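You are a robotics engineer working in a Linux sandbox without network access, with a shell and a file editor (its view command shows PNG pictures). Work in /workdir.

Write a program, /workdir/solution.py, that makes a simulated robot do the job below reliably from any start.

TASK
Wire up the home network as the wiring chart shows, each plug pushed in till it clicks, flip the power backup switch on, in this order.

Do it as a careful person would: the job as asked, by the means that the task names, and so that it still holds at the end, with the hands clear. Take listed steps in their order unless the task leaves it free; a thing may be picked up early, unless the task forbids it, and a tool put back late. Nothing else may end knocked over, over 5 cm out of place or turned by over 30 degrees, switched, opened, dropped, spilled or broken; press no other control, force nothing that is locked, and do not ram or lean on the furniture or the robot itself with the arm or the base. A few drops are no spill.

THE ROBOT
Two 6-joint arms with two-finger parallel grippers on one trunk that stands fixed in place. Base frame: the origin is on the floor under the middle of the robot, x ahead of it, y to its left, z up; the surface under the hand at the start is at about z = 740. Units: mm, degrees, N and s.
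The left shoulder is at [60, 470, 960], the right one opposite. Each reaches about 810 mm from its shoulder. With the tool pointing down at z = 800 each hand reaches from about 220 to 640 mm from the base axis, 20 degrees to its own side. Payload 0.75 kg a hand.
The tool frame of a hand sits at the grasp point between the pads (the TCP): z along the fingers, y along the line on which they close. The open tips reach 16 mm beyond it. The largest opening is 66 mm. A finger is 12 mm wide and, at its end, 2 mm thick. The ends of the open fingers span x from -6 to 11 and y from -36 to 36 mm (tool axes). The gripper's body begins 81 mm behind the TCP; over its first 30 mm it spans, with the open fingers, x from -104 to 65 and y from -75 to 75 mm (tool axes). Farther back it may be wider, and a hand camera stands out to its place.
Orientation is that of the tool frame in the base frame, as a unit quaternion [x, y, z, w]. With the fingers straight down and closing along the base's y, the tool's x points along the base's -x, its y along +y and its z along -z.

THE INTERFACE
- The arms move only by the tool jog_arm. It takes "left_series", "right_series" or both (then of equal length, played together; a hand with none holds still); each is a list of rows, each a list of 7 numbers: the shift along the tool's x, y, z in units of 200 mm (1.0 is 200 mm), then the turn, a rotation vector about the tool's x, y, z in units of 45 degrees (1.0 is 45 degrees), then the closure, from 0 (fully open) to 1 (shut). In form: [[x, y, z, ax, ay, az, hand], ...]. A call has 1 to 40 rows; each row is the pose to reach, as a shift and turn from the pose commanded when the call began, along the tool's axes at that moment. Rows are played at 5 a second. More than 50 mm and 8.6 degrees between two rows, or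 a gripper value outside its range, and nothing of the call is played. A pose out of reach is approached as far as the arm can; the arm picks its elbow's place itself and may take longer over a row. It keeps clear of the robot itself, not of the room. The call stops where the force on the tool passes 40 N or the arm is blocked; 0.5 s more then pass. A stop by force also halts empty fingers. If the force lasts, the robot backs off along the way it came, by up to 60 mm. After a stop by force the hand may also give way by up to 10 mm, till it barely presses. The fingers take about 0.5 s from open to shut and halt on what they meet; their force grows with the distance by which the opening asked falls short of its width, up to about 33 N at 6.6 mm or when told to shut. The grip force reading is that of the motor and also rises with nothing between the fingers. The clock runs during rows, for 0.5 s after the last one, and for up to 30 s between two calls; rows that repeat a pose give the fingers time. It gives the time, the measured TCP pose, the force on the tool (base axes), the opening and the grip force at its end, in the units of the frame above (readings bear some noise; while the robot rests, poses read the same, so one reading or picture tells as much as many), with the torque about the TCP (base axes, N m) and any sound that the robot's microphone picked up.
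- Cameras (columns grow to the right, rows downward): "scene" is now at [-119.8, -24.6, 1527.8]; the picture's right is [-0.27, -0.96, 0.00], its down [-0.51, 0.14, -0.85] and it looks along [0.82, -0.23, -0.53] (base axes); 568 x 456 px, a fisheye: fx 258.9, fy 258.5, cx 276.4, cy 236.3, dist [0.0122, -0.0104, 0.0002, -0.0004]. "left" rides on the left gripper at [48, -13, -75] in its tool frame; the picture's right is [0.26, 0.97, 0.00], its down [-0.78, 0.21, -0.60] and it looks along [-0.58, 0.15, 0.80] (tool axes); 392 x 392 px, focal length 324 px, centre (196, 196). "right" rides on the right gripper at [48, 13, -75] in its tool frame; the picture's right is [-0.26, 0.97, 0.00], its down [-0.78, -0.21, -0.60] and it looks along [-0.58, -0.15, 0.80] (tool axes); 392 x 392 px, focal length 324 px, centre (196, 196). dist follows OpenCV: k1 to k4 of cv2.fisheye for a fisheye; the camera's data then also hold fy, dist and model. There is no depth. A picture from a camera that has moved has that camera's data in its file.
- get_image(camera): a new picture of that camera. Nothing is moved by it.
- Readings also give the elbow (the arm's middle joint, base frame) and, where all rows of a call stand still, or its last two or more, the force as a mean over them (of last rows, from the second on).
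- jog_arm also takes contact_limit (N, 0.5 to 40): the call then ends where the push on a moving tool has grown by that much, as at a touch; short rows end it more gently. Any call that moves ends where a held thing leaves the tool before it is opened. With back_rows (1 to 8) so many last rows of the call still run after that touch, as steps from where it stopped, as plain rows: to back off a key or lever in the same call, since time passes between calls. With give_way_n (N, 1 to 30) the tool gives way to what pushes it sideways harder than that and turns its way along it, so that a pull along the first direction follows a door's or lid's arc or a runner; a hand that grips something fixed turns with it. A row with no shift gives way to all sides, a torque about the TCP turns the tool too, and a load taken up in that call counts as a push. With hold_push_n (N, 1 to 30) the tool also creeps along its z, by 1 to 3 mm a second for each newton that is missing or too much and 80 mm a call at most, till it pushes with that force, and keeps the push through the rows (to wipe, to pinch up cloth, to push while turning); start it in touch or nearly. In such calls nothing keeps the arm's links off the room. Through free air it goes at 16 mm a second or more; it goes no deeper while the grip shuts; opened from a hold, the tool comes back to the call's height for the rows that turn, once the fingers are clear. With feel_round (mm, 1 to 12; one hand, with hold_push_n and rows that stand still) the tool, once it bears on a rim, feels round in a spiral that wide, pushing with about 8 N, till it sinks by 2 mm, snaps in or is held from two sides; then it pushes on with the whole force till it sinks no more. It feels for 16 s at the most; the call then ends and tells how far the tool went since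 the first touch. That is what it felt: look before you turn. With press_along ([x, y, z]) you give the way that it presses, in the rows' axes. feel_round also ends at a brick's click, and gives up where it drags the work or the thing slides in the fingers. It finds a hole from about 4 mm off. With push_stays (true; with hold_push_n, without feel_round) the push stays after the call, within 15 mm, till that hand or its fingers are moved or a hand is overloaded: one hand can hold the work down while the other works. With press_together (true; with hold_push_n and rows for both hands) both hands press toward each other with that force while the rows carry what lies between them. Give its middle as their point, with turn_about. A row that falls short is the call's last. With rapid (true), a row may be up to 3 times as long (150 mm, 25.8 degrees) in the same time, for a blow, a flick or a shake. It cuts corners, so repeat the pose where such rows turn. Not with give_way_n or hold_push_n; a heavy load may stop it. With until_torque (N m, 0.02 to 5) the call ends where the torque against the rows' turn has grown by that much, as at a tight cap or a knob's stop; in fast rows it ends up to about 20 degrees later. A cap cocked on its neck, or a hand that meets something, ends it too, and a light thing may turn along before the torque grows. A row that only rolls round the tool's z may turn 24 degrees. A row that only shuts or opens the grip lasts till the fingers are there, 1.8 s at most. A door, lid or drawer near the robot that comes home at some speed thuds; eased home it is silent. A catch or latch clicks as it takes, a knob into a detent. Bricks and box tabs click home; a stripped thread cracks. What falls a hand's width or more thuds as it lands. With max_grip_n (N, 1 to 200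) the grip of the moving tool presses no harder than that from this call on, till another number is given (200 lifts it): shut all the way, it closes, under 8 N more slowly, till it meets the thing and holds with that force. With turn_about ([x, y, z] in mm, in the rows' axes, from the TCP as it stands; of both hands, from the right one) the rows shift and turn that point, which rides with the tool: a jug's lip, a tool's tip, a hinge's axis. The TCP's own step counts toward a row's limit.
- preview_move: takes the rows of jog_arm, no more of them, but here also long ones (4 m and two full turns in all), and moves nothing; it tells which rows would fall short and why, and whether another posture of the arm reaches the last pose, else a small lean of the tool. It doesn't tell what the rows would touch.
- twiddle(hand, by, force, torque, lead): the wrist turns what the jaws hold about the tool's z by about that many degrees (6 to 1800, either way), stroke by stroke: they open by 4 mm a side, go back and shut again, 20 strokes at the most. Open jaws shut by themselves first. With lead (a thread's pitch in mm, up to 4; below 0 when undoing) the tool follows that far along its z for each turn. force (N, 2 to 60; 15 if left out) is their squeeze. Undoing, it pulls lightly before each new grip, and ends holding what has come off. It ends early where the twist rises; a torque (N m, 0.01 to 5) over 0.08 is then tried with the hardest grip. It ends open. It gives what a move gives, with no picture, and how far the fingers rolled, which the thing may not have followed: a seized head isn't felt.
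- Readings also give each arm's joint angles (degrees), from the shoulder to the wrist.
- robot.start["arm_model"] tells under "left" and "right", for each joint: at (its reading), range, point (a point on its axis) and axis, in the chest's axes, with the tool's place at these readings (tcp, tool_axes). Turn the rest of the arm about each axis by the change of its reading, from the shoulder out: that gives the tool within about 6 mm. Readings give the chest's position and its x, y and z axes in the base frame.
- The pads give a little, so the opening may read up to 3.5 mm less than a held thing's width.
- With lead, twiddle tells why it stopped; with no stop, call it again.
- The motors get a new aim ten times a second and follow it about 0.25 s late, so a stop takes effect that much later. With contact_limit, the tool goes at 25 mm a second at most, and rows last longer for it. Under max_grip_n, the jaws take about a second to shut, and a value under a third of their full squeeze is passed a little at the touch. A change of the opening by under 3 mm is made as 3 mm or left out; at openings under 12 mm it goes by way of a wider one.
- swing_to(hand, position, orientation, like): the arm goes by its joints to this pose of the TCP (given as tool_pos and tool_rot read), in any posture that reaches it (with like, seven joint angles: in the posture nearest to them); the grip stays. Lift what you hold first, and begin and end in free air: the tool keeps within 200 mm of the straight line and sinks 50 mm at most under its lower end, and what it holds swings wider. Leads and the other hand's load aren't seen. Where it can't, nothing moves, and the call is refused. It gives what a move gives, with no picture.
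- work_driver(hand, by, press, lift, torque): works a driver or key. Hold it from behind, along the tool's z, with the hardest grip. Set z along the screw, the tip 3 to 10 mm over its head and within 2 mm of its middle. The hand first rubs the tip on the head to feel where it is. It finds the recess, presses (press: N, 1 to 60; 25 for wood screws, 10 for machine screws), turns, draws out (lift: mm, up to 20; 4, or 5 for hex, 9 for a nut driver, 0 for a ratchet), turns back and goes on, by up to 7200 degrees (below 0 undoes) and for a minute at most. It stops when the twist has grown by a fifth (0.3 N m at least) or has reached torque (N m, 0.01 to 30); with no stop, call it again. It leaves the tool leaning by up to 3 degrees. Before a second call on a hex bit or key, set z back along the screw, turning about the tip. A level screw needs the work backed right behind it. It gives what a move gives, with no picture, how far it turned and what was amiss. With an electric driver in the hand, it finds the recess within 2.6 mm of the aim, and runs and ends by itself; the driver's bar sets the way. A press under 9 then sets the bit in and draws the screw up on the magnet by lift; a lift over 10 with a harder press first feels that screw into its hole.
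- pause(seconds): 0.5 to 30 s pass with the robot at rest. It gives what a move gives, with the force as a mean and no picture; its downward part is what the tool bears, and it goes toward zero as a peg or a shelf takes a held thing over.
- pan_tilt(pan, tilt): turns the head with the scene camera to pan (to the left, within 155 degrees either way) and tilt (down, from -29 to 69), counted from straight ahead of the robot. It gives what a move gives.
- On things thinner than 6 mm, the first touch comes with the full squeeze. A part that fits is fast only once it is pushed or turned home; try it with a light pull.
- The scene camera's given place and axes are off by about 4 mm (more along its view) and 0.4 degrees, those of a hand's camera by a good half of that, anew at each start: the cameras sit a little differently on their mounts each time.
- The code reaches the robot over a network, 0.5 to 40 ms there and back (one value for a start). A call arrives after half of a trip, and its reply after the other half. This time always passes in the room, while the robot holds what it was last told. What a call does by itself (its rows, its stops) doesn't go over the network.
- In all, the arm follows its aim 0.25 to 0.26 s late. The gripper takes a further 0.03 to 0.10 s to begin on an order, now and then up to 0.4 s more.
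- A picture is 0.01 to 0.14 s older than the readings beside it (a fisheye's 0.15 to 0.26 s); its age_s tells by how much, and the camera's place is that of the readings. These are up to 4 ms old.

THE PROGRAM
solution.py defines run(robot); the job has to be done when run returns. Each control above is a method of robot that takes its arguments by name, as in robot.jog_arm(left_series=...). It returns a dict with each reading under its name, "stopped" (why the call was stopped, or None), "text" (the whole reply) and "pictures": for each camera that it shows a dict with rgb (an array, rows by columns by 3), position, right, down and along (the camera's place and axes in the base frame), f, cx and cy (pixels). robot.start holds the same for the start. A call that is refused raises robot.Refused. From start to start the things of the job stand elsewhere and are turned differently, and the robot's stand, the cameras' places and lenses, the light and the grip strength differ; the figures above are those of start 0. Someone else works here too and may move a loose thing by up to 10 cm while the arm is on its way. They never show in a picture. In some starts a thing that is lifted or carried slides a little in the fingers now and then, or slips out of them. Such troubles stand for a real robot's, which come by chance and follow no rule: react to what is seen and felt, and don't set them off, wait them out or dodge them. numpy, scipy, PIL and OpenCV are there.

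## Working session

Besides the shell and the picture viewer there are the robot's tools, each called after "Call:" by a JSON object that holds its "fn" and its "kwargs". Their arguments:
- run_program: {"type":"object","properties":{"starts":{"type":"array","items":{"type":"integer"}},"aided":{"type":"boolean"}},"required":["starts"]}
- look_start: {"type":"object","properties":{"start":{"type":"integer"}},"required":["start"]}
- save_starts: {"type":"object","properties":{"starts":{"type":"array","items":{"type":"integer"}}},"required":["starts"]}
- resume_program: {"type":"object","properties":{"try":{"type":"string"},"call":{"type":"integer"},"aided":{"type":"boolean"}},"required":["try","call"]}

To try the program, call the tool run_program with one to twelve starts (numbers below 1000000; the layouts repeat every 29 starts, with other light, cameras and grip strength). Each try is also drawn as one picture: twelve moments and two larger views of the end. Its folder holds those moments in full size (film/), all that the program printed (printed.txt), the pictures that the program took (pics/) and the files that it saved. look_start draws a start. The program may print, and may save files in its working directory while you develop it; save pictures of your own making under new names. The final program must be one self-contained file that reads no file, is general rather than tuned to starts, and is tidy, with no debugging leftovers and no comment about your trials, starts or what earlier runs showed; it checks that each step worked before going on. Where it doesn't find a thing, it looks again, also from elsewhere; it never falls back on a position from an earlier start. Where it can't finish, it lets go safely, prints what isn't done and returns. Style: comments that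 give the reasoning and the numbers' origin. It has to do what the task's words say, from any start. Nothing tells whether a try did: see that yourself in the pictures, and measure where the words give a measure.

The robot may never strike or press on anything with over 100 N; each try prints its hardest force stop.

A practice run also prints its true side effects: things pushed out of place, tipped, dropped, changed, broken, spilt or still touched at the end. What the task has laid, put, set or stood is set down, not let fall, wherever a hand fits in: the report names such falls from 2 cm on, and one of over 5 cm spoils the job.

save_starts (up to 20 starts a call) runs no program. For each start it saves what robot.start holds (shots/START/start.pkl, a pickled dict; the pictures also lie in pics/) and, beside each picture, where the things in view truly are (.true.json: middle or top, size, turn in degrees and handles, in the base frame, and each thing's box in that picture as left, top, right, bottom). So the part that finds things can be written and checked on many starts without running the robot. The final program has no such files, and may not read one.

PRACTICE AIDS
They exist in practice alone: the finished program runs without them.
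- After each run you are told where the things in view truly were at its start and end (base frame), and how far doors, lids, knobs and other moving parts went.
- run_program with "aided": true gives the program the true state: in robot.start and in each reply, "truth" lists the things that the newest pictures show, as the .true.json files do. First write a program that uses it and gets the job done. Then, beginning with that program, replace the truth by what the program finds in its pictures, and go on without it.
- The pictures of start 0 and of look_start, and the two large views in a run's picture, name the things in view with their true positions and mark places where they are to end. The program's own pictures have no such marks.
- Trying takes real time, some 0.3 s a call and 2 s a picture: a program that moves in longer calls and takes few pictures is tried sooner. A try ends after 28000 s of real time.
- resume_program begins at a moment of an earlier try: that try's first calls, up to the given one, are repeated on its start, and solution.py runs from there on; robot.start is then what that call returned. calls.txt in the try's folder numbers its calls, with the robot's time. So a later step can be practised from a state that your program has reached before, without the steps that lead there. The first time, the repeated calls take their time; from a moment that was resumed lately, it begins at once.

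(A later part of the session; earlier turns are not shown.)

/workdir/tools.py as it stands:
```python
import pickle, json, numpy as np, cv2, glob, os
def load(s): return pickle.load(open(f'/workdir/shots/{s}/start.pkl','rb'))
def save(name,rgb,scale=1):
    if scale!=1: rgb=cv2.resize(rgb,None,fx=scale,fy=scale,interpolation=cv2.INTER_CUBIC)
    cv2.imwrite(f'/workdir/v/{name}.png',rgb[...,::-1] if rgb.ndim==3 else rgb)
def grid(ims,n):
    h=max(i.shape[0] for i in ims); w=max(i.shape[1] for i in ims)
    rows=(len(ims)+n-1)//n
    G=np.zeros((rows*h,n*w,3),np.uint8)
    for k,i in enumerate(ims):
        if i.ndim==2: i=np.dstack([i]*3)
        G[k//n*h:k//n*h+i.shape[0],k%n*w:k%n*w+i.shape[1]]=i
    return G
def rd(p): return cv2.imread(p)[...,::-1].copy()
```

View /workdir/v/a.png

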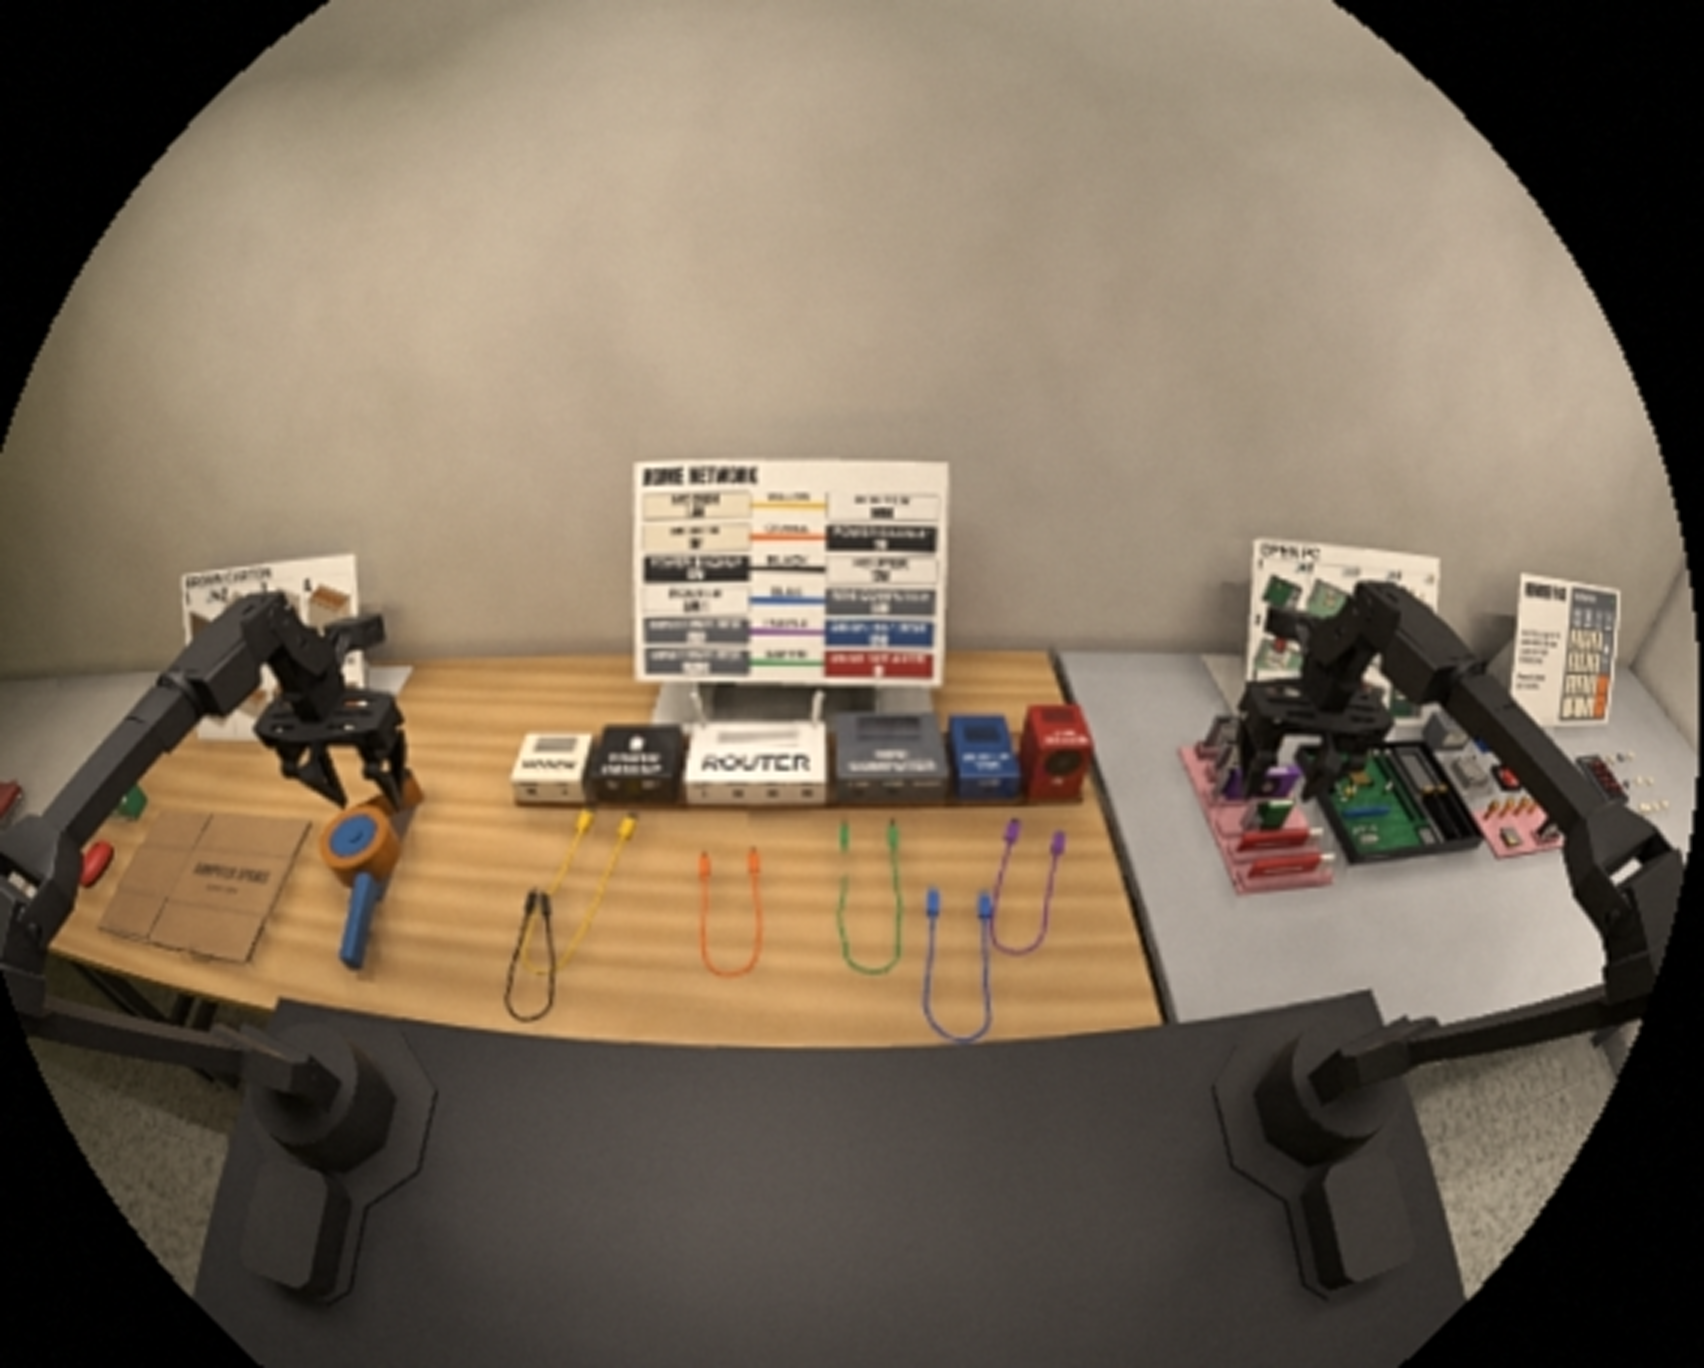

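View /workdir/v/b.png

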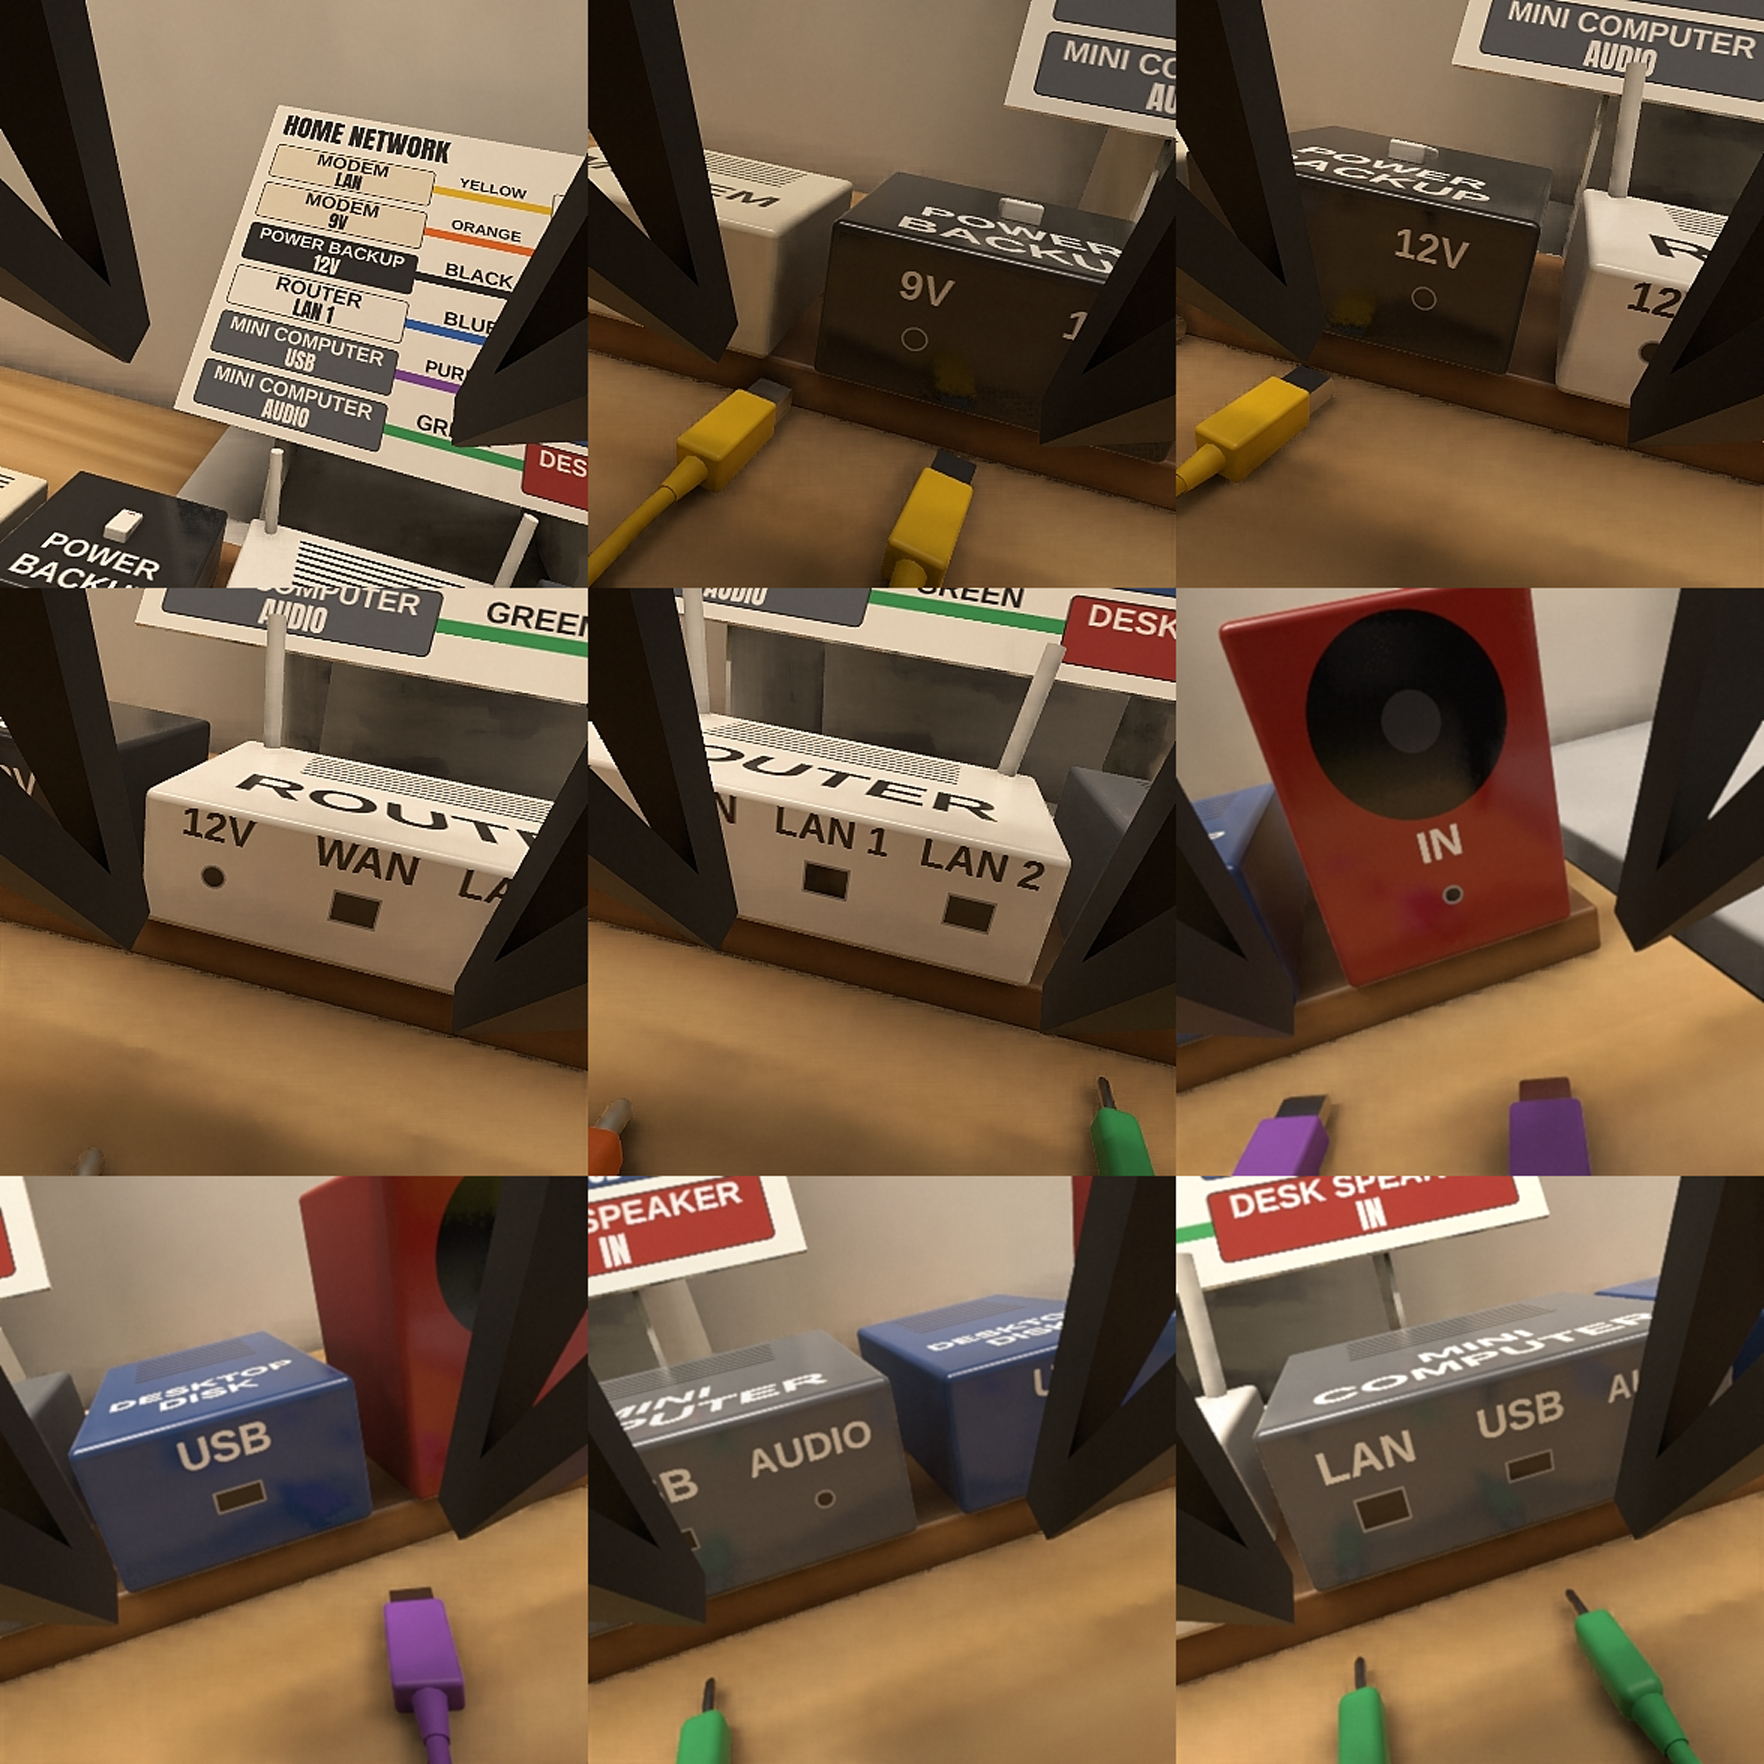

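```bash
cd /workdir; python3 -c "
from tools import *
L=pickle.load(open('runs/003_start0/log.pkl','rb'))
seen=set()
for r in L:
    for t in r['truth']:
        k=t['name']
        if k not in seen:
            seen.add(k); print(t)
for f in glob.glob('shots/*/pics/*.true.json'):
    for t in json.load(open(f))['things']:
        k=t['name']
        if k not in seen:
            seen.add(k); print(f,t)
print()
for s in range(20):
    d=load(s)
    T=json.load(open(f'shots/{s}/pics/000_scene.true.json'))['things']
    print(s,[ (t['name'].split()[0][:3],[int(x) for x in t['centre']],int(t['yaw'])+90) for t in T if 'plug' in t['name']], [(t['name'],t['centre']) for t in T if 'plug' not in t['name'] and 'lead' not in t['name']])
"
```

```text
{'name': 'yellow network lead', 'centre': [392.0, 312.0, 743.0], 'corners': [[300.0, 313.0, 742.0], [492.0, 259.0, 746.0], [503.0, 319.0, 746.0], [308.0, 348.0, 742.0]], 'top_z': 747.0}
{'name': 'yellow network plug', 'centre': [526.0, 315.0, 746.0], 'size': [14.0, 13.0, 51.0], 'yaw': -99.0, 'tilt': 90, 'foot_top_z': [740.0, 753.0]}
{'name': 'orange power lead', 'centre': [365.0, 107.0, 743.0], 'corners': [[311.0, 123.0, 742.0], [314.0, 84.0, 742.0], [440.0, 83.0, 746.0], [434.0, 144.0, 746.0]], 'top_z': 746.0}
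{'name': 'orange power plug', 'centre': [456.0, 146.0, 746.0], 'size': [12.0, 12.0, 48.0], 'yaw': -84.0, 'tilt': 90, 'foot_top_z': [740.0, 752.0]}
{'name': 'black power lead', 'centre': [297.0, 338.0, 745.0], 'corners': [[238.0, 348.0, 742.0], [243.0, 312.0, 744.0], [366.0, 331.0, 749.0], [370.0, 361.0, 746.0]], 'top_z': 750.0}
{'name': 'black power plug', 'centre': [392.0, 361.0, 746.0], 'size': [12.0, 12.0, 48.0], 'yaw': -91.0, 'tilt': 90, 'foot_top_z': [740.0, 752.0]}
{'name': 'blue network lead', 'centre': [290.0, -149.0, 743.0], 'corners': [[226.0, -167.0, 742.0], [368.0, -190.0, 746.0], [375.0, -128.0, 746.0], [232.0, -125.0, 742.0]], 'top_z': 747.0}
{'name': 'blue network plug', 'centre': [398.0, -131.0, 746.0], 'size': [14.0, 13.0, 51.0], 'yaw': -97.0, 'tilt': 90, 'foot_top_z': [740.0, 753.0]}
{'name': 'purple usb lead', 'centre': [396.0, -240.0, 743.0], 'corners': [[329.0, -238.0, 742.0], [463.0, -296.0, 745.0], [485.0, -238.0, 745.0], [343.0, -199.0, 742.0]], 'top_z': 745.0}
{'name': 'purple usb plug', 'centre': [505.0, -246.0, 745.0], 'size': [16.0, 10.0, 47.0], 'yaw': -111.0, 'tilt': 90, 'foot_top_z': [740.0, 750.0]}
{'name': 'green audio lead', 'centre': [390.0, -56.0, 743.0], 'corners': [[315.0, -75.0, 742.0], [482.0, -89.0, 745.0], [483.0, -27.0, 745.0], [321.0, -31.0, 742.0]], 'top_z': 745.0}
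{'name': 'green audio plug', 'centre': [507.0, -28.0, 745.0], 'size': [10.0, 10.0, 52.0], 'yaw': -91.0, 'tilt': 90, 'foot_top_z': [740.0, 750.0]}
{'name': 'power backup switch', 'centre': [606.0, 245.0, 811.0], 'handles': [[607.0, 245.0, 815.0]], 'moves': 'turns', 'axis': [0.0, -1.0, 0.0], 'pivot': [606.0, 245.0, 811.0], 'now': -11.0, 'shut_open': [-11.0, 11.0]}
{'name': 'memory module', 'centre': [400.0, -615.0, 769.0], 'size': [132.0, 7.0, 36.0], 'yaw': -90.0, 'tilt': 0, 'foot_top_z': [751.0, 787.0]}
{'name': 'wiring chart', 'centre': [786.0, 43.0, 923.0], 'size': [420.0, 193.0, 365.0], 'yaw': -92.0, 'tilt': 0, 'foot_top_z': [740.0, 1105.0]}
{'name': 'blue tape gun', 'centre': [412.0, 614.0, 769.0], 'size': [307.0, 125.0, 58.0], 'yaw': 10.0, 'tilt': 0, 'foot_top_z': [740.0, 798.0], 'handles': [[323.0, 581.0, 769.0]]}
{'name': 'network card', 'centre': [484.0, -612.0, 778.0], 'size': [76.0, 18.0, 57.0], 'yaw': -90.0, 'tilt': 0, 'foot_top_z': [750.0, 807.0]}
{'name': 'slotted foam holder', 'centre': [518.0, -615.0, 754.0], 'size': [160.0, 270.0, 28.0], 'yaw': -90.0, 'tilt': 0, 'foot_top_z': [740.0, 768.0]}
{'name': 'graphics card', 'centre': [540.0, -614.0, 782.0], 'size': [133.0, 18.0, 65.0], 'yaw': -90.0, 'tilt': 0, 'foot_top_z': [750.0, 815.0]}
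{'name': 'disk drive', 'centre': [588.0, -615.0, 786.0], 'size': [100.0, 10.0, 75.0], 'yaw': -90.0, 'tilt': 0, 'foot_top_z': [748.0, 823.0]}

0 [('yel', [526, 315, 746], -9), ('yel', [515, 254, 746], -12), ('ora', [456, 146, 746], 6), ('ora', [462, 85, 746], 6), ('bla', [392, 361, 746], -1), ('bla', [387, 338, 750], 19), ('blu', [398, -131, 746], -7), ('blu', [391, -192, 746], -7), ('pur', [505, -246, 745], -21), ('gre', [507, -28, 745], -1)] []
1 [('yel', [422, 249, 746], 12), ('yel', [435, 188, 746], 12), ('ora', [456, 150, 746], 3), ('ora', [459, 88, 746], 3), ('bla', [469, 396, 746], 14), ('bla', [484, 336, 746], 14), ('blu', [441, -163, 746], -17), ('blu', [422, -222, 746], -17), ('pur', [475, -270, 745], 24), ('pur', [500, -327, 745], 24)] []
2 [('yel', [469, 127, 746], -16), ('yel', [452, 67, 746], -16), ('ora', [511, 14, 746], -12), ('ora', [499, -47, 746], -12), ('bla', [517, 369, 746], -13), ('bla', [504, 309, 746], -13), ('blu', [430, -245, 746], 0), ('blu', [430, -307, 746], 0), ('pur', [495, -335, 745], 16), ('pur', [513, -395, 745], 16)] []
3 [('yel', [448, 197, 746], -2), ('yel', [447, 135, 746], -2), ('ora', [477, 52, 746], 34), ('ora', [511, 1, 746], 34), ('bla', [480, 313, 746], -2), ('bla', [478, 251, 746], -2), ('blu', [510, -222, 746], -21), ('blu', [520, -291, 746], -13), ('pur', [367, -300, 745], 3), ('pur', [370, -362, 745], 3)] []
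4 [('yel', [499, 272, 746], -17), ('yel', [481, 212, 746], -17), ('ora', [443, 132, 746], -8), ('ora', [434, 70, 746], -8), ('bla', [438, 369, 746], -13), ('bla', [424, 309, 746], -13), ('blu', [385, -137, 746], -9), ('blu', [375, -199, 746], -9), ('pur', [427, -246, 745], 2), ('pur', [429, -308, 745], 2)] []
5 [('yel', [478, 337, 746], 9), ('yel', [487, 276, 746], 8), ('ora', [450, 99, 746], 16), ('ora', [467, 39, 746], 16), ('bla', [369, 364, 746], 14), ('bla', [384, 303, 746], 13), ('blu', [406, -118, 746], -37), ('blu', [368, -167, 746], -37), ('pur', [502, -282, 745], -20), ('gre', [499, -29, 745], 8)] []
6 [('yel', [441, 268, 746], 16), ('yel', [458, 208, 746], 16), ('ora', [495, 134, 746], 32), ('ora', [528, 81, 746], 32), ('bla', [503, 402, 746], 29), ('blu', [392, -25, 746], -7), ('blu', [382, -90, 749], -8), ('pur', [413, -276, 745], -8), ('pur', [405, -338, 745], -8), ('gre', [485, -58, 745], 26)] []
7 [('yel', [503, 276, 746], -30), ('yel', [472, 222, 746], -29), ('ora', [413, 126, 746], 4), ('ora', [419, 63, 746], 5), ('bla', [383, 333, 746], 8), ('bla', [402, 241, 746], -5), ('blu', [520, -111, 746], -3), ('blu', [517, -173, 746], -2), ('pur', [361, -251, 745], -2), ('pur', [358, -313, 745], -2)] []
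8 [('yel', [476, 234, 746], 1), ('yel', [477, 172, 746], 1), ('ora', [463, 96, 746], 7), ('ora', [470, 35, 746], 7), ('bla', [431, 425, 746], -3), ('bla', [428, 363, 746], -3), ('blu', [411, -105, 746], -11), ('blu', [399, -166, 746], -11), ('pur', [424, -259, 745], -16), ('pur', [407, -318, 745], -16)] []
9 [('yel', [420, 219, 746], 19), ('yel', [440, 160, 746], 19), ('ora', [474, 100, 746], 28), ('ora', [503, 46, 746], 28), ('blu', [434, -138, 746], -15), ('blu', [418, -198, 746], -16), ('gre', [474, -21, 745], 34), ('gre', [509, -72, 745], 34)] [('power backup switch', [606.0, 245.0, 811.0])]
10 [('yel', [526, 162, 746], -8), ('yel', [516, 100, 746], -6), ('ora', [407, 163, 746], 25), ('ora', [434, 89, 746], 18), ('bla', [476, 358, 746], -17), ('blu', [459, -162, 746], -20), ('blu', [438, -219, 746], -19), ('pur', [523, -240, 745], -2), ('gre', [511, -19, 745], -16), ('gre', [494, -78, 745], -16)] []
11 [('yel', [451, 356, 746], -11), ('yel', [437, 296, 746], -14), ('ora', [355, 235, 746], 58), ('ora', [427, 169, 746], 37), ('bla', [500, 486, 746], 25), ('bla', [527, 430, 746], 25), ('blu', [444, -4, 746], -14), ('blu', [429, -65, 746], -14), ('pur', [519, -144, 745], -7), ('pur', [512, -206, 745], -7)] []
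12 [('yel', [517, 229, 746], 2), ('ora', [403, 204, 746], 22), ('ora', [427, 141, 746], 17), ('bla', [473, 446, 746], -5), ('bla', [467, 385, 746], -5), ('blu', [403, -68, 746], -21), ('blu', [381, -126, 746], -21), ('pur', [458, -202, 745], 21), ('pur', [480, -260, 745], 21), ('gre', [460, 74, 745], 9)] []
13 [('yel', [439, 300, 746], 10), ('yel', [449, 238, 746], 12), ('ora', [433, 148, 746], -25), ('ora', [410, 103, 746], -21), ('bla', [457, 414, 746], -21), ('bla', [435, 356, 746], -21), ('blu', [478, -109, 746], -3), ('blu', [474, -171, 746], -3), ('pur', [450, -252, 745], -17), ('pur', [432, -312, 745], -17)] []
14 [('yel', [501, 181, 746], -7), ('yel', [492, 119, 746], -7), ('ora', [498, 24, 746], -34), ('bla', [377, 265, 746], 14), ('bla', [393, 205, 746], 14), ('blu', [436, -253, 746], -30), ('blu', [405, -306, 746], -30), ('gre', [379, 8, 745], 9), ('gre', [388, -54, 745], 9)] [('power backup switch', [606.0, 145.0, 811.0])]
15 [('yel', [453, 240, 746], -8), ('yel', [444, 179, 746], -8), ('ora', [438, 110, 746], -25), ('ora', [411, 54, 746], -26), ('bla', [456, 372, 746], 7), ('bla', [464, 310, 746], 7), ('blu', [384, -108, 746], 34), ('blu', [405, -163, 746], 36), ('pur', [427, -229, 745], 2), ('pur', [431, -288, 745], 4)] []
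16 [('yel', [475, 287, 746], -5), ('yel', [484, 229, 746], -3), ('ora', [499, 34, 746], -2), ('ora', [497, -28, 746], -2), ('bla', [434, 406, 746], 26), ('bla', [458, 349, 746], 26), ('blu', [359, -121, 746], 30), ('blu', [359, -157, 747], 44), ('pur', [420, -238, 745], -5), ('pur', [408, -290, 745], -3)] []
17 [('yel', [430, 234, 746], 16), ('yel', [447, 175, 746], 15), ('ora', [465, 125, 746], -4), ('bla', [515, 352, 746], -2), ('bla', [513, 290, 746], -2), ('blu', [367, -86, 746], 9), ('blu', [377, -147, 746], 9), ('pur', [370, -239, 745], 15), ('pur', [387, -299, 745], 15), ('gre', [500, -66, 745], -18)] []
18 [('yel', [502, 213, 746], -23), ('yel', [478, 155, 746], -23), ('ora', [439, 86, 746], 37), ('ora', [491, 41, 746], 30), ('bla', [446, 412, 746], 24), ('bla', [472, 356, 746], 24), ('blu', [450, -140, 746], -13), ('blu', [436, -201, 746], -13), ('pur', [465, -256, 745], -17), ('pur', [446, -316, 745], -17)] []
19 [('yel', [489, 319, 746], -15), ('yel', [473, 259, 746], -15), ('ora', [465, 161, 746], 36), ('bla', [508, 564, 746], 20), ('bla', [529, 505, 746], 20), ('blu', [476, 2, 746], -8), ('blu', [468, -60, 746], -8), ('pur', [377, -121, 745], 8), ('pur', [386, -183, 745], 8), ('gre', [389, 139, 746], 22)] []
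```

View /workdir/runs/003_start0/film.png

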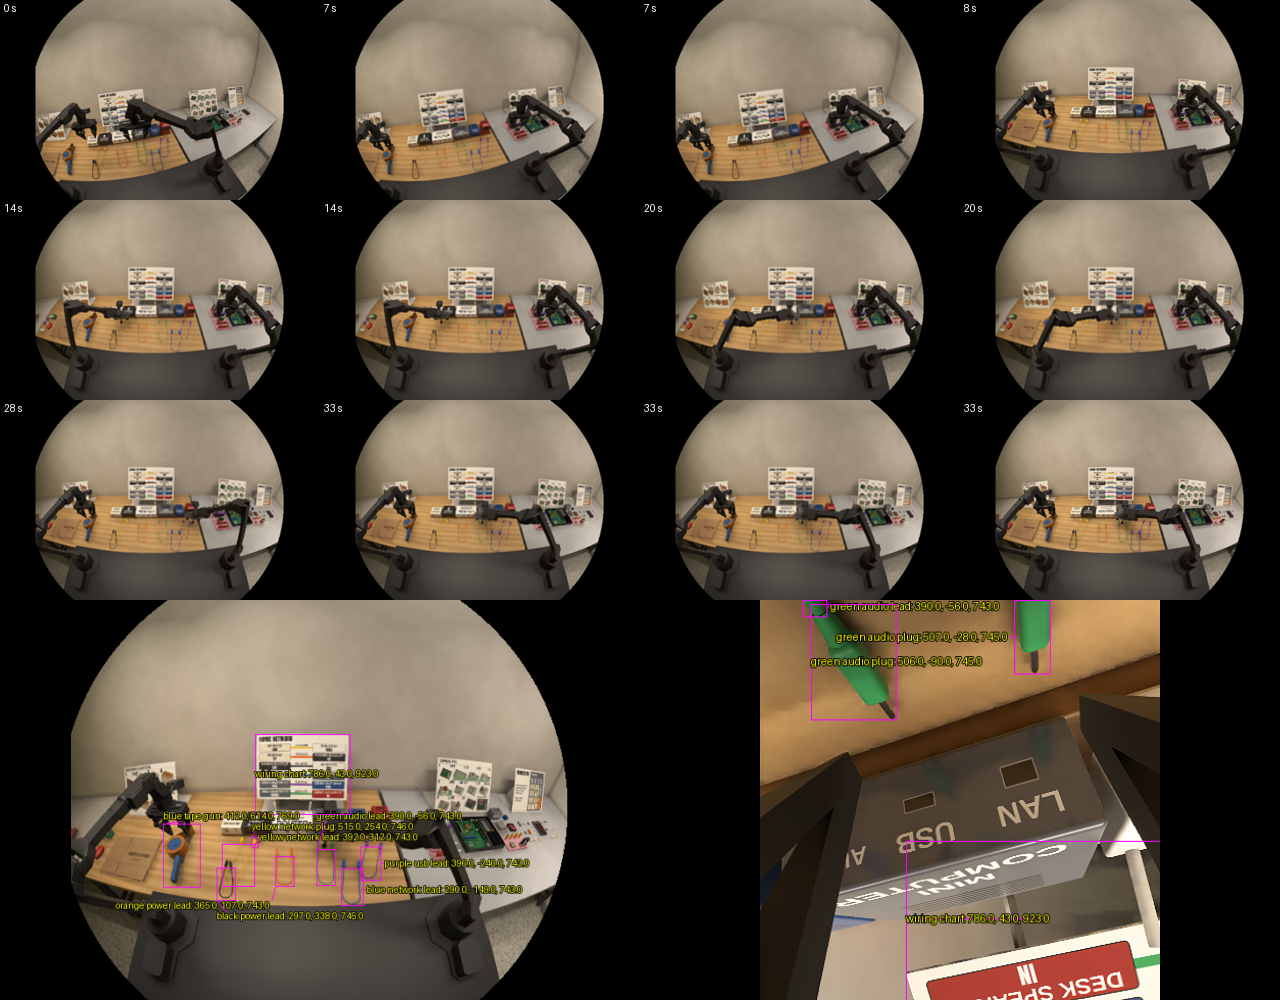

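```bash
cd /workdir; cat >> tools.py <<'E'
def project(c,P):
    P=np.asarray(P,float)-np.array(c['position'])
    x=P@np.array(c['right']);y=P@np.array(c['down']);z=P@np.array(c['along'])
    if c.get('model')=='fisheye':
        r=np.hypot(x,y)+1e-9;t=np.arctan2(r,z);k=c['dist']
        td=t*(1+k[0]*t**2+k[1]*t**4+k[2]*t**6+k[3]*t**8)
        return np.stack([c['f']*td*x/r+c['cx'],c['fy']*td*y/r+c['cy']],-1)
    return np.stack([c['f']*x/z+c['cx'],c['f']*y/z+c['cy']],-1)
def ortho(c,z,x0,x1,y0,y1,s=1):
    X,Y=np.meshgrid(np.arange(x1,x0,-1/s),np.arange(y1,y0,-1/s),indexing='ij')
    uv=project(c,np.dstack([X,Y,0*X+z])).astype(np.float32)
    return cv2.remap(c['rgb'],uv[...,0],uv[...,1],cv2.INTER_CUBIC)
E
python3 -c "
from tools import *
ims=[]
for s in range(20):
    im=ortho(load(s)['pictures']['scene'],745,150,900,-600,700,0.33)
    cv2.putText(im,str(s),(3,15),0,.5,(255,255,0))
    ims.append(im)
save('a',grid(ims,4))
save('b',grid([load(s)['pictures'][c]['rgb'][::-1,::-1][:250] for s in range(6,20) for c in ('left','right')],6),.75)
for s in range(20):
    d=load(s);print(s,d['chest position'],d['pictures']['scene']['position'],d['pictures']['scene']['f'],d['pictures']['left']['f'],d['pictures']['right']['f'],d['left_tool_pos'],d['right_tool_pos'])
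"
```

```text
0 [-0.1, -0.1, 960.2] [-119.8  -24.6 1527.8] 258.9 324.2 324.2 [345.2, 236.9, 1085.4] [287.5, -40.5, 1086.0]
1 [0.1, 0.0, 960.0] [-145.5   23.4 1487.1] 258.9 324.2 324.2 [320.7, 269.2, 1133.6] [348.2, -64.5, 1036.9]
2 [0.0, 0.2, 960.0] [-137.4   25.6 1496.3] 258.9 324.2 324.2 [309.4, 172.0, 1097.7] [333.0, -120.6, 1037.1]
3 [-0.2, -0.1, 960.0] [-1.2030e+02  3.0000e-01  1.5119e+03] 258.9 324.2 324.2 [370.5, 195.2, 1038.1] [343.2, -85.8, 1036.9]
4 [0.2, -0.1, 959.8] [-134.6   38.5 1507.8] 258.9 324.2 324.2 [368.7, 249.3, 1037.9] [348.2, -64.7, 1035.7]
5 [0.1, 0.3, 960.0] [-128.3    9.5 1503.4] 258.9 324.2 324.2 [301.3, 186.5, 1080.8] [280.1, -75.3, 1095.8]
6 [0.2, -0.0, 960.1] [-126.   -26.  1513.6] 258.9 324.2 324.2 [299.0, 190.4, 1125.8] [346.6, -73.6, 1036.5]
7 [0.1, -0.1, 960.0] [-148.7   18.4 1482.8] 258.9 324.2 324.2 [287.2, 207.2, 1112.8] [350.2, -50.9, 1035.7]
8 [0.0, -0.2, 960.1] [-141.   -12.7 1488.4] 258.9 324.2 324.2 [336.0, 288.8, 1107.2] [286.1, -49.5, 1093.5]
9 [-0.0, -0.0, 960.0] [-146.4   19.4 1485. ] 258.9 324.2 324.2 [355.8, 219.4, 1038.2] [289.2, -21.4, 1036.6]
10 [0.0, -0.1, 960.0] [-129.8    9.7 1501.2] 258.9 324.2 324.2 [291.6, 201.9, 1134.9] [348.7, -61.2, 1035.9]
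11 [0.0, -0.1, 960.1] [-136.6    8.  1492.2] 258.9 324.2 324.2 [302.8, 289.5, 1135.0] [290.0, -7.2, 1035.9]
12 [0.2, 0.0, 960.0] [-119.5    4.8 1519.5] 258.9 324.2 324.2 [306.8, 284.8, 1140.2] [351.2, -48.7, 1036.1]
13 [-0.1, 0.1, 960.0] [-134.6   28.6 1501.3] 258.9 324.2 324.2 [315.4, 275.4, 1136.2] [287.4, -41.1, 1080.3]
14 [-0.0, -0.1, 959.9] [-138.8   -3.9 1489.6] 258.9 324.2 324.2 [300.5, 188.2, 1082.3] [272.5, -99.9, 1063.4]
15 [0.1, 0.0, 960.0] [-118.2   20.6 1529.6] 258.9 324.2 324.2 [277.6, 220.9, 1153.9] [289.6, -16.5, 1036.1]
16 [0.0, 0.1, 959.9] [-152.5  -22.8 1481.1] 258.9 324.2 324.2 [317.8, 272.8, 1124.0] [348.7, -63.0, 1036.0]
17 [-0.1, -0.0, 960.0] [-150.2  -16.5 1481.1] 258.9 324.2 324.2 [304.1, 181.7, 1095.1] [279.4, -79.0, 1071.4]
18 [-0.0, 0.1, 959.8] [-151.6   27.9 1483.5] 258.9 324.2 324.2 [311.4, 280.2, 1161.9] [286.9, -43.6, 1096.0]
19 [-0.0, -0.1, 959.9] [-151.5    9.8 1479. ] 258.9 324.2 324.2 [417.4, 410.1, 1070.0] [289.9, 1.6, 1036.3]
```

View /workdir/v/a.png

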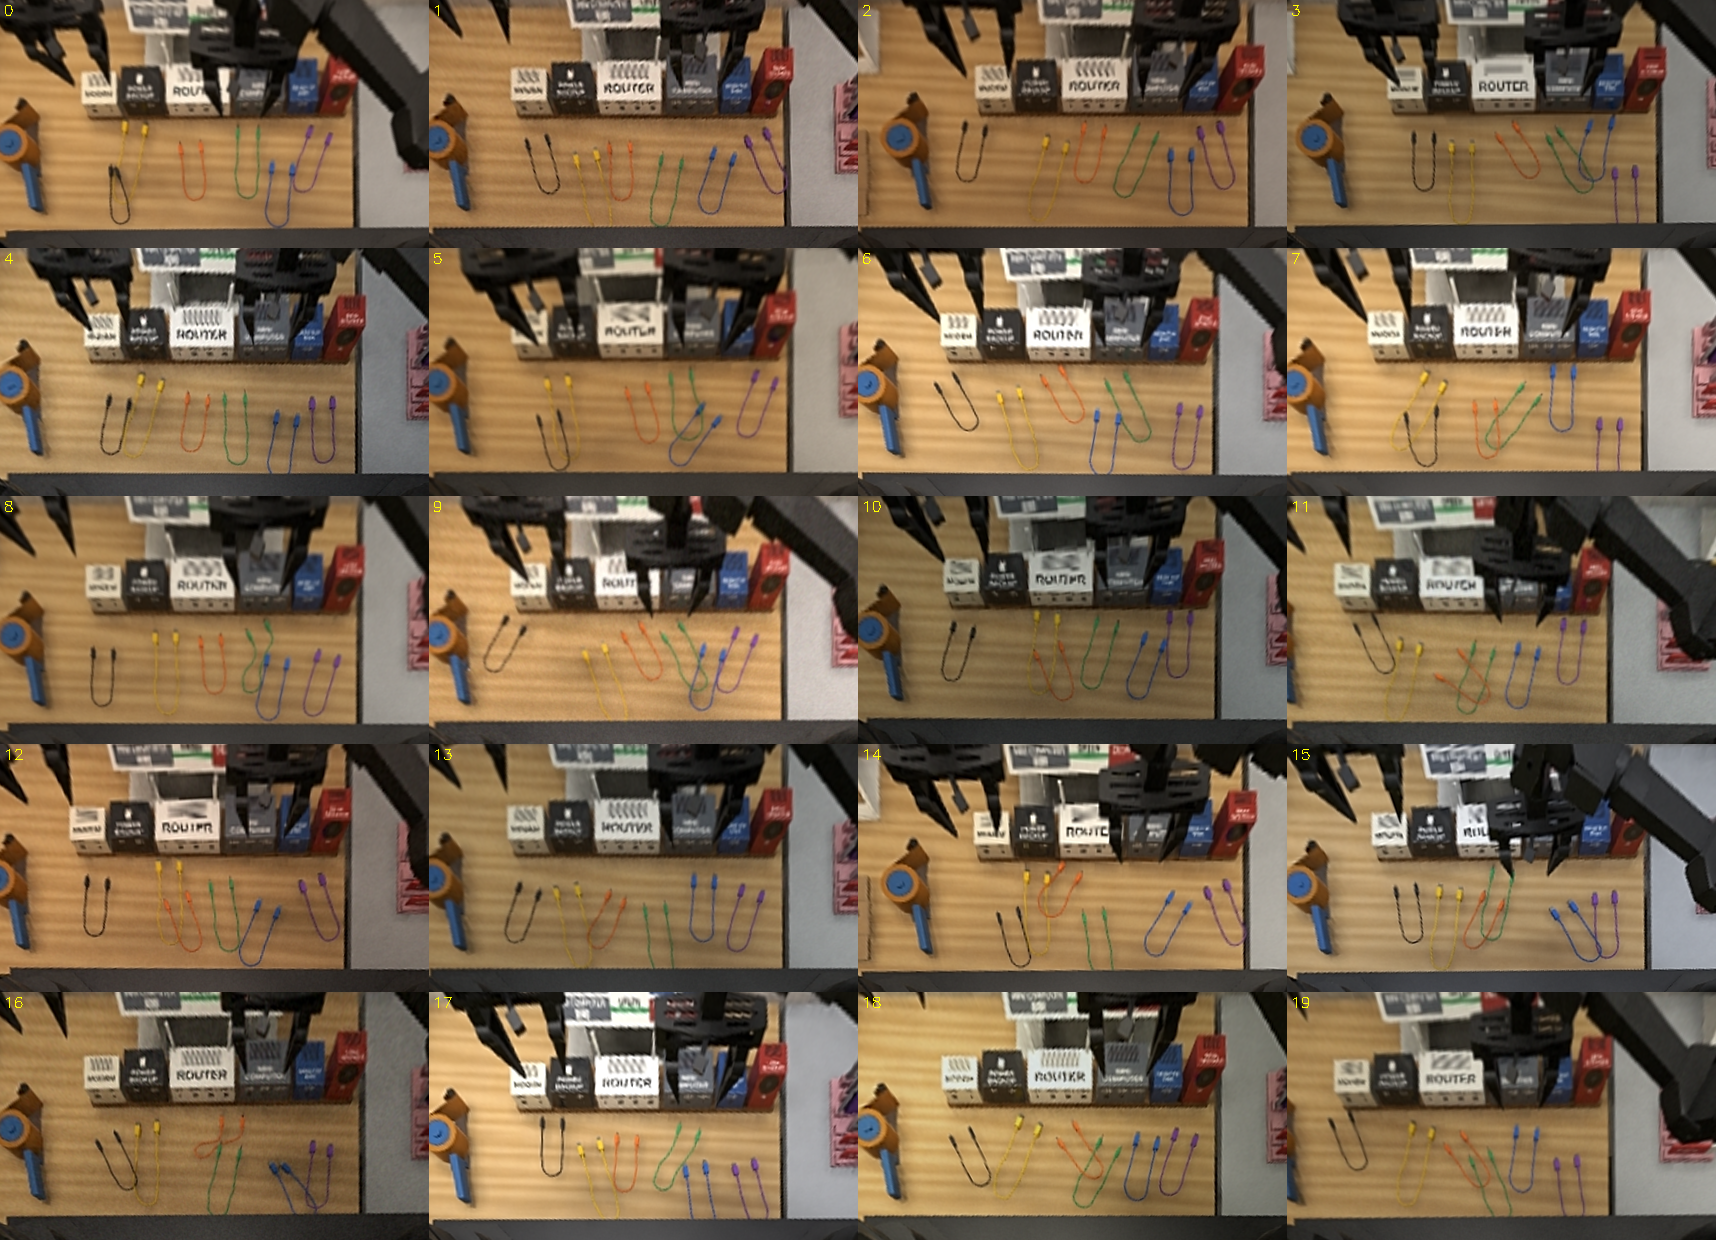

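View /workdir/v/b.png

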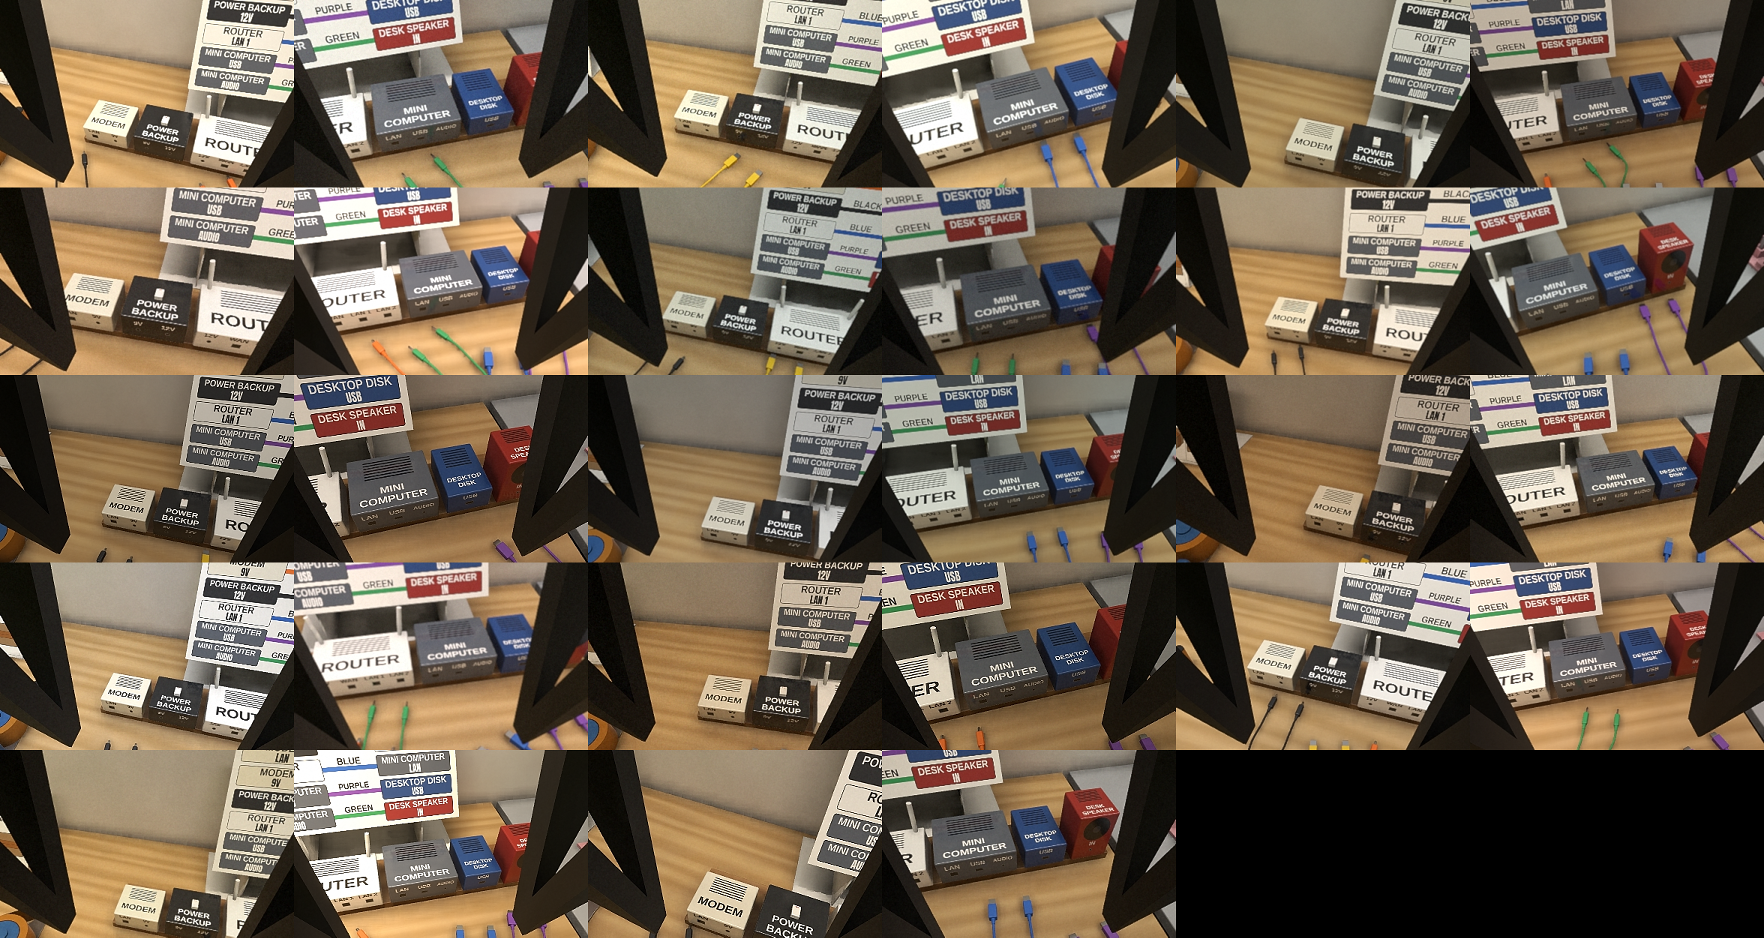

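```bash
cd /workdir; cat > base.py <<'E'
import numpy as np, pickle, time, os
from scipy.spatial.transform import Rotation as Rot
np.set_printoptions(precision=2,suppress=True,linewidth=160)
DOWN=np.diag([-1.,1,-1])
def tool(yaw=0,pitch=0):
    return Rot.from_euler('z',yaw,degrees=True).as_matrix()@Rot.from_euler('y',-pitch,degrees=True).as_matrix()@DOWN
class B:
    def __init__(s,robot):
        s.robot=robot; s.r=robot.start; s.g={'left':0,'right':0}; s.log=[('start',{},robot.start)]
    def call(s,name,**k):
        t=time.time(); r=getattr(s.robot,name)(**k); r['wall']=time.time()-t
        s.log.append((name,k,r))
        if 'left_tool_pos' in r: s.r=r
        return r
    def pose(s,h): return np.array(s.r[h+'_tool_pos']),Rot.from_quat(s.r[h+'_tool_rot']).as_matrix()
    def rel(s,h,d,rv=(0,0,0),step=25,hold=2,**k):
        p0,R0=s.pose(h); d=R0.T@np.array(d,float); rv=R0.T@np.array(rv,float)
        n=int(max(np.linalg.norm(d)/step,np.linalg.norm(rv)/6))+1
        rows=[list(d*j/n/200)+list(rv*j/n/45)+[s.g[h]] for j in range(1,n+1)]
        rows+=[rows[-1]]*hold
        return s.call('jog_arm',**{h+'_series':rows},**k)
    def move(s,h,p,R,**k):
        p0,R0=s.pose(h)
        return s.rel(h,np.array(p)-p0,Rot.from_matrix(R@R0.T).as_rotvec(degrees=True),**k)
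    def pic(s,c): return s.call('get_image',camera=c)
    def dump(s): pickle.dump(s.log,open('log.pkl','wb'))
E
cat > exp.py <<'E'
def run(robot):
    b=B(robot); print(os.getcwd(), os.cpu_count())
    b.move('left',[300,420,1050],tool()); b.move('right',[300,-420,1050],tool())
    print(b.call('preview_move',left_series=[[0,0,0,0,0,0,0]])['text'])
    print(b.call('preview_move',left_series=[[-3,0,0,0,0,0,0]])['text'])
    for h,ys in(('left',(400,350,290,230,170,110,50,-10)),('right',(-320,-260,-200,-140,-80,-20,40,100))):
        for (x,z,p),yy in(((490,795,35),ys),((520,880,0),ys[::-1]),((420,850,25),ys[::2])):
            for y in yy:
                b.move(h,[x,y,z],tool(0,p)); b.pic(h)
        if h=='left':
            for c,yaw in(((515,254),-12),((456,146),6)):
                for dy,p in((0,0),(-80,30),(-150,0)):
                    b.move(h,[c[0],c[1],850],tool(yaw+dy,p))
                    b.move(h,[c[0],c[1],775],tool(yaw+dy,p)); b.pic(h)
                    b.move(h,[c[0],c[1],850],tool(yaw+dy,p))
            b.move(h,[450,200,850],tool(0,20))
            b.move(h,[500,200,800],tool(0,20))
            for ax in range(3):
                for st in [0.5]*8+[-0.5]*12+[1]*6+[-2]*3+[4,-4]:
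                    p0=b.pose(h)[0]; d=np.zeros(3); d[ax]=st
                    r=b.rel(h,d); print(ax,st,b.pose(h)[0]-p0,r[h+'_mean force'],r[h+'_joint angles'])
            b.move('left',[300,420,1050],tool())
        else:
            for c,yaw in(((398,-131),-7),((505,-246),-21),((507,-28),0)):
                for dy,p in((0,0),(80,30),(150,0)):
                    b.move(h,[c[0],c[1],870],tool(yaw+dy,p))
                    b.move(h,[c[0],c[1],780],tool(yaw+dy,p)); b.pic(h)
                    b.move(h,[c[0],c[1],870],tool(yaw+dy,p))
    b.dump()
E
cat base.py exp.py > solution.py
```

```text
(no output)
```

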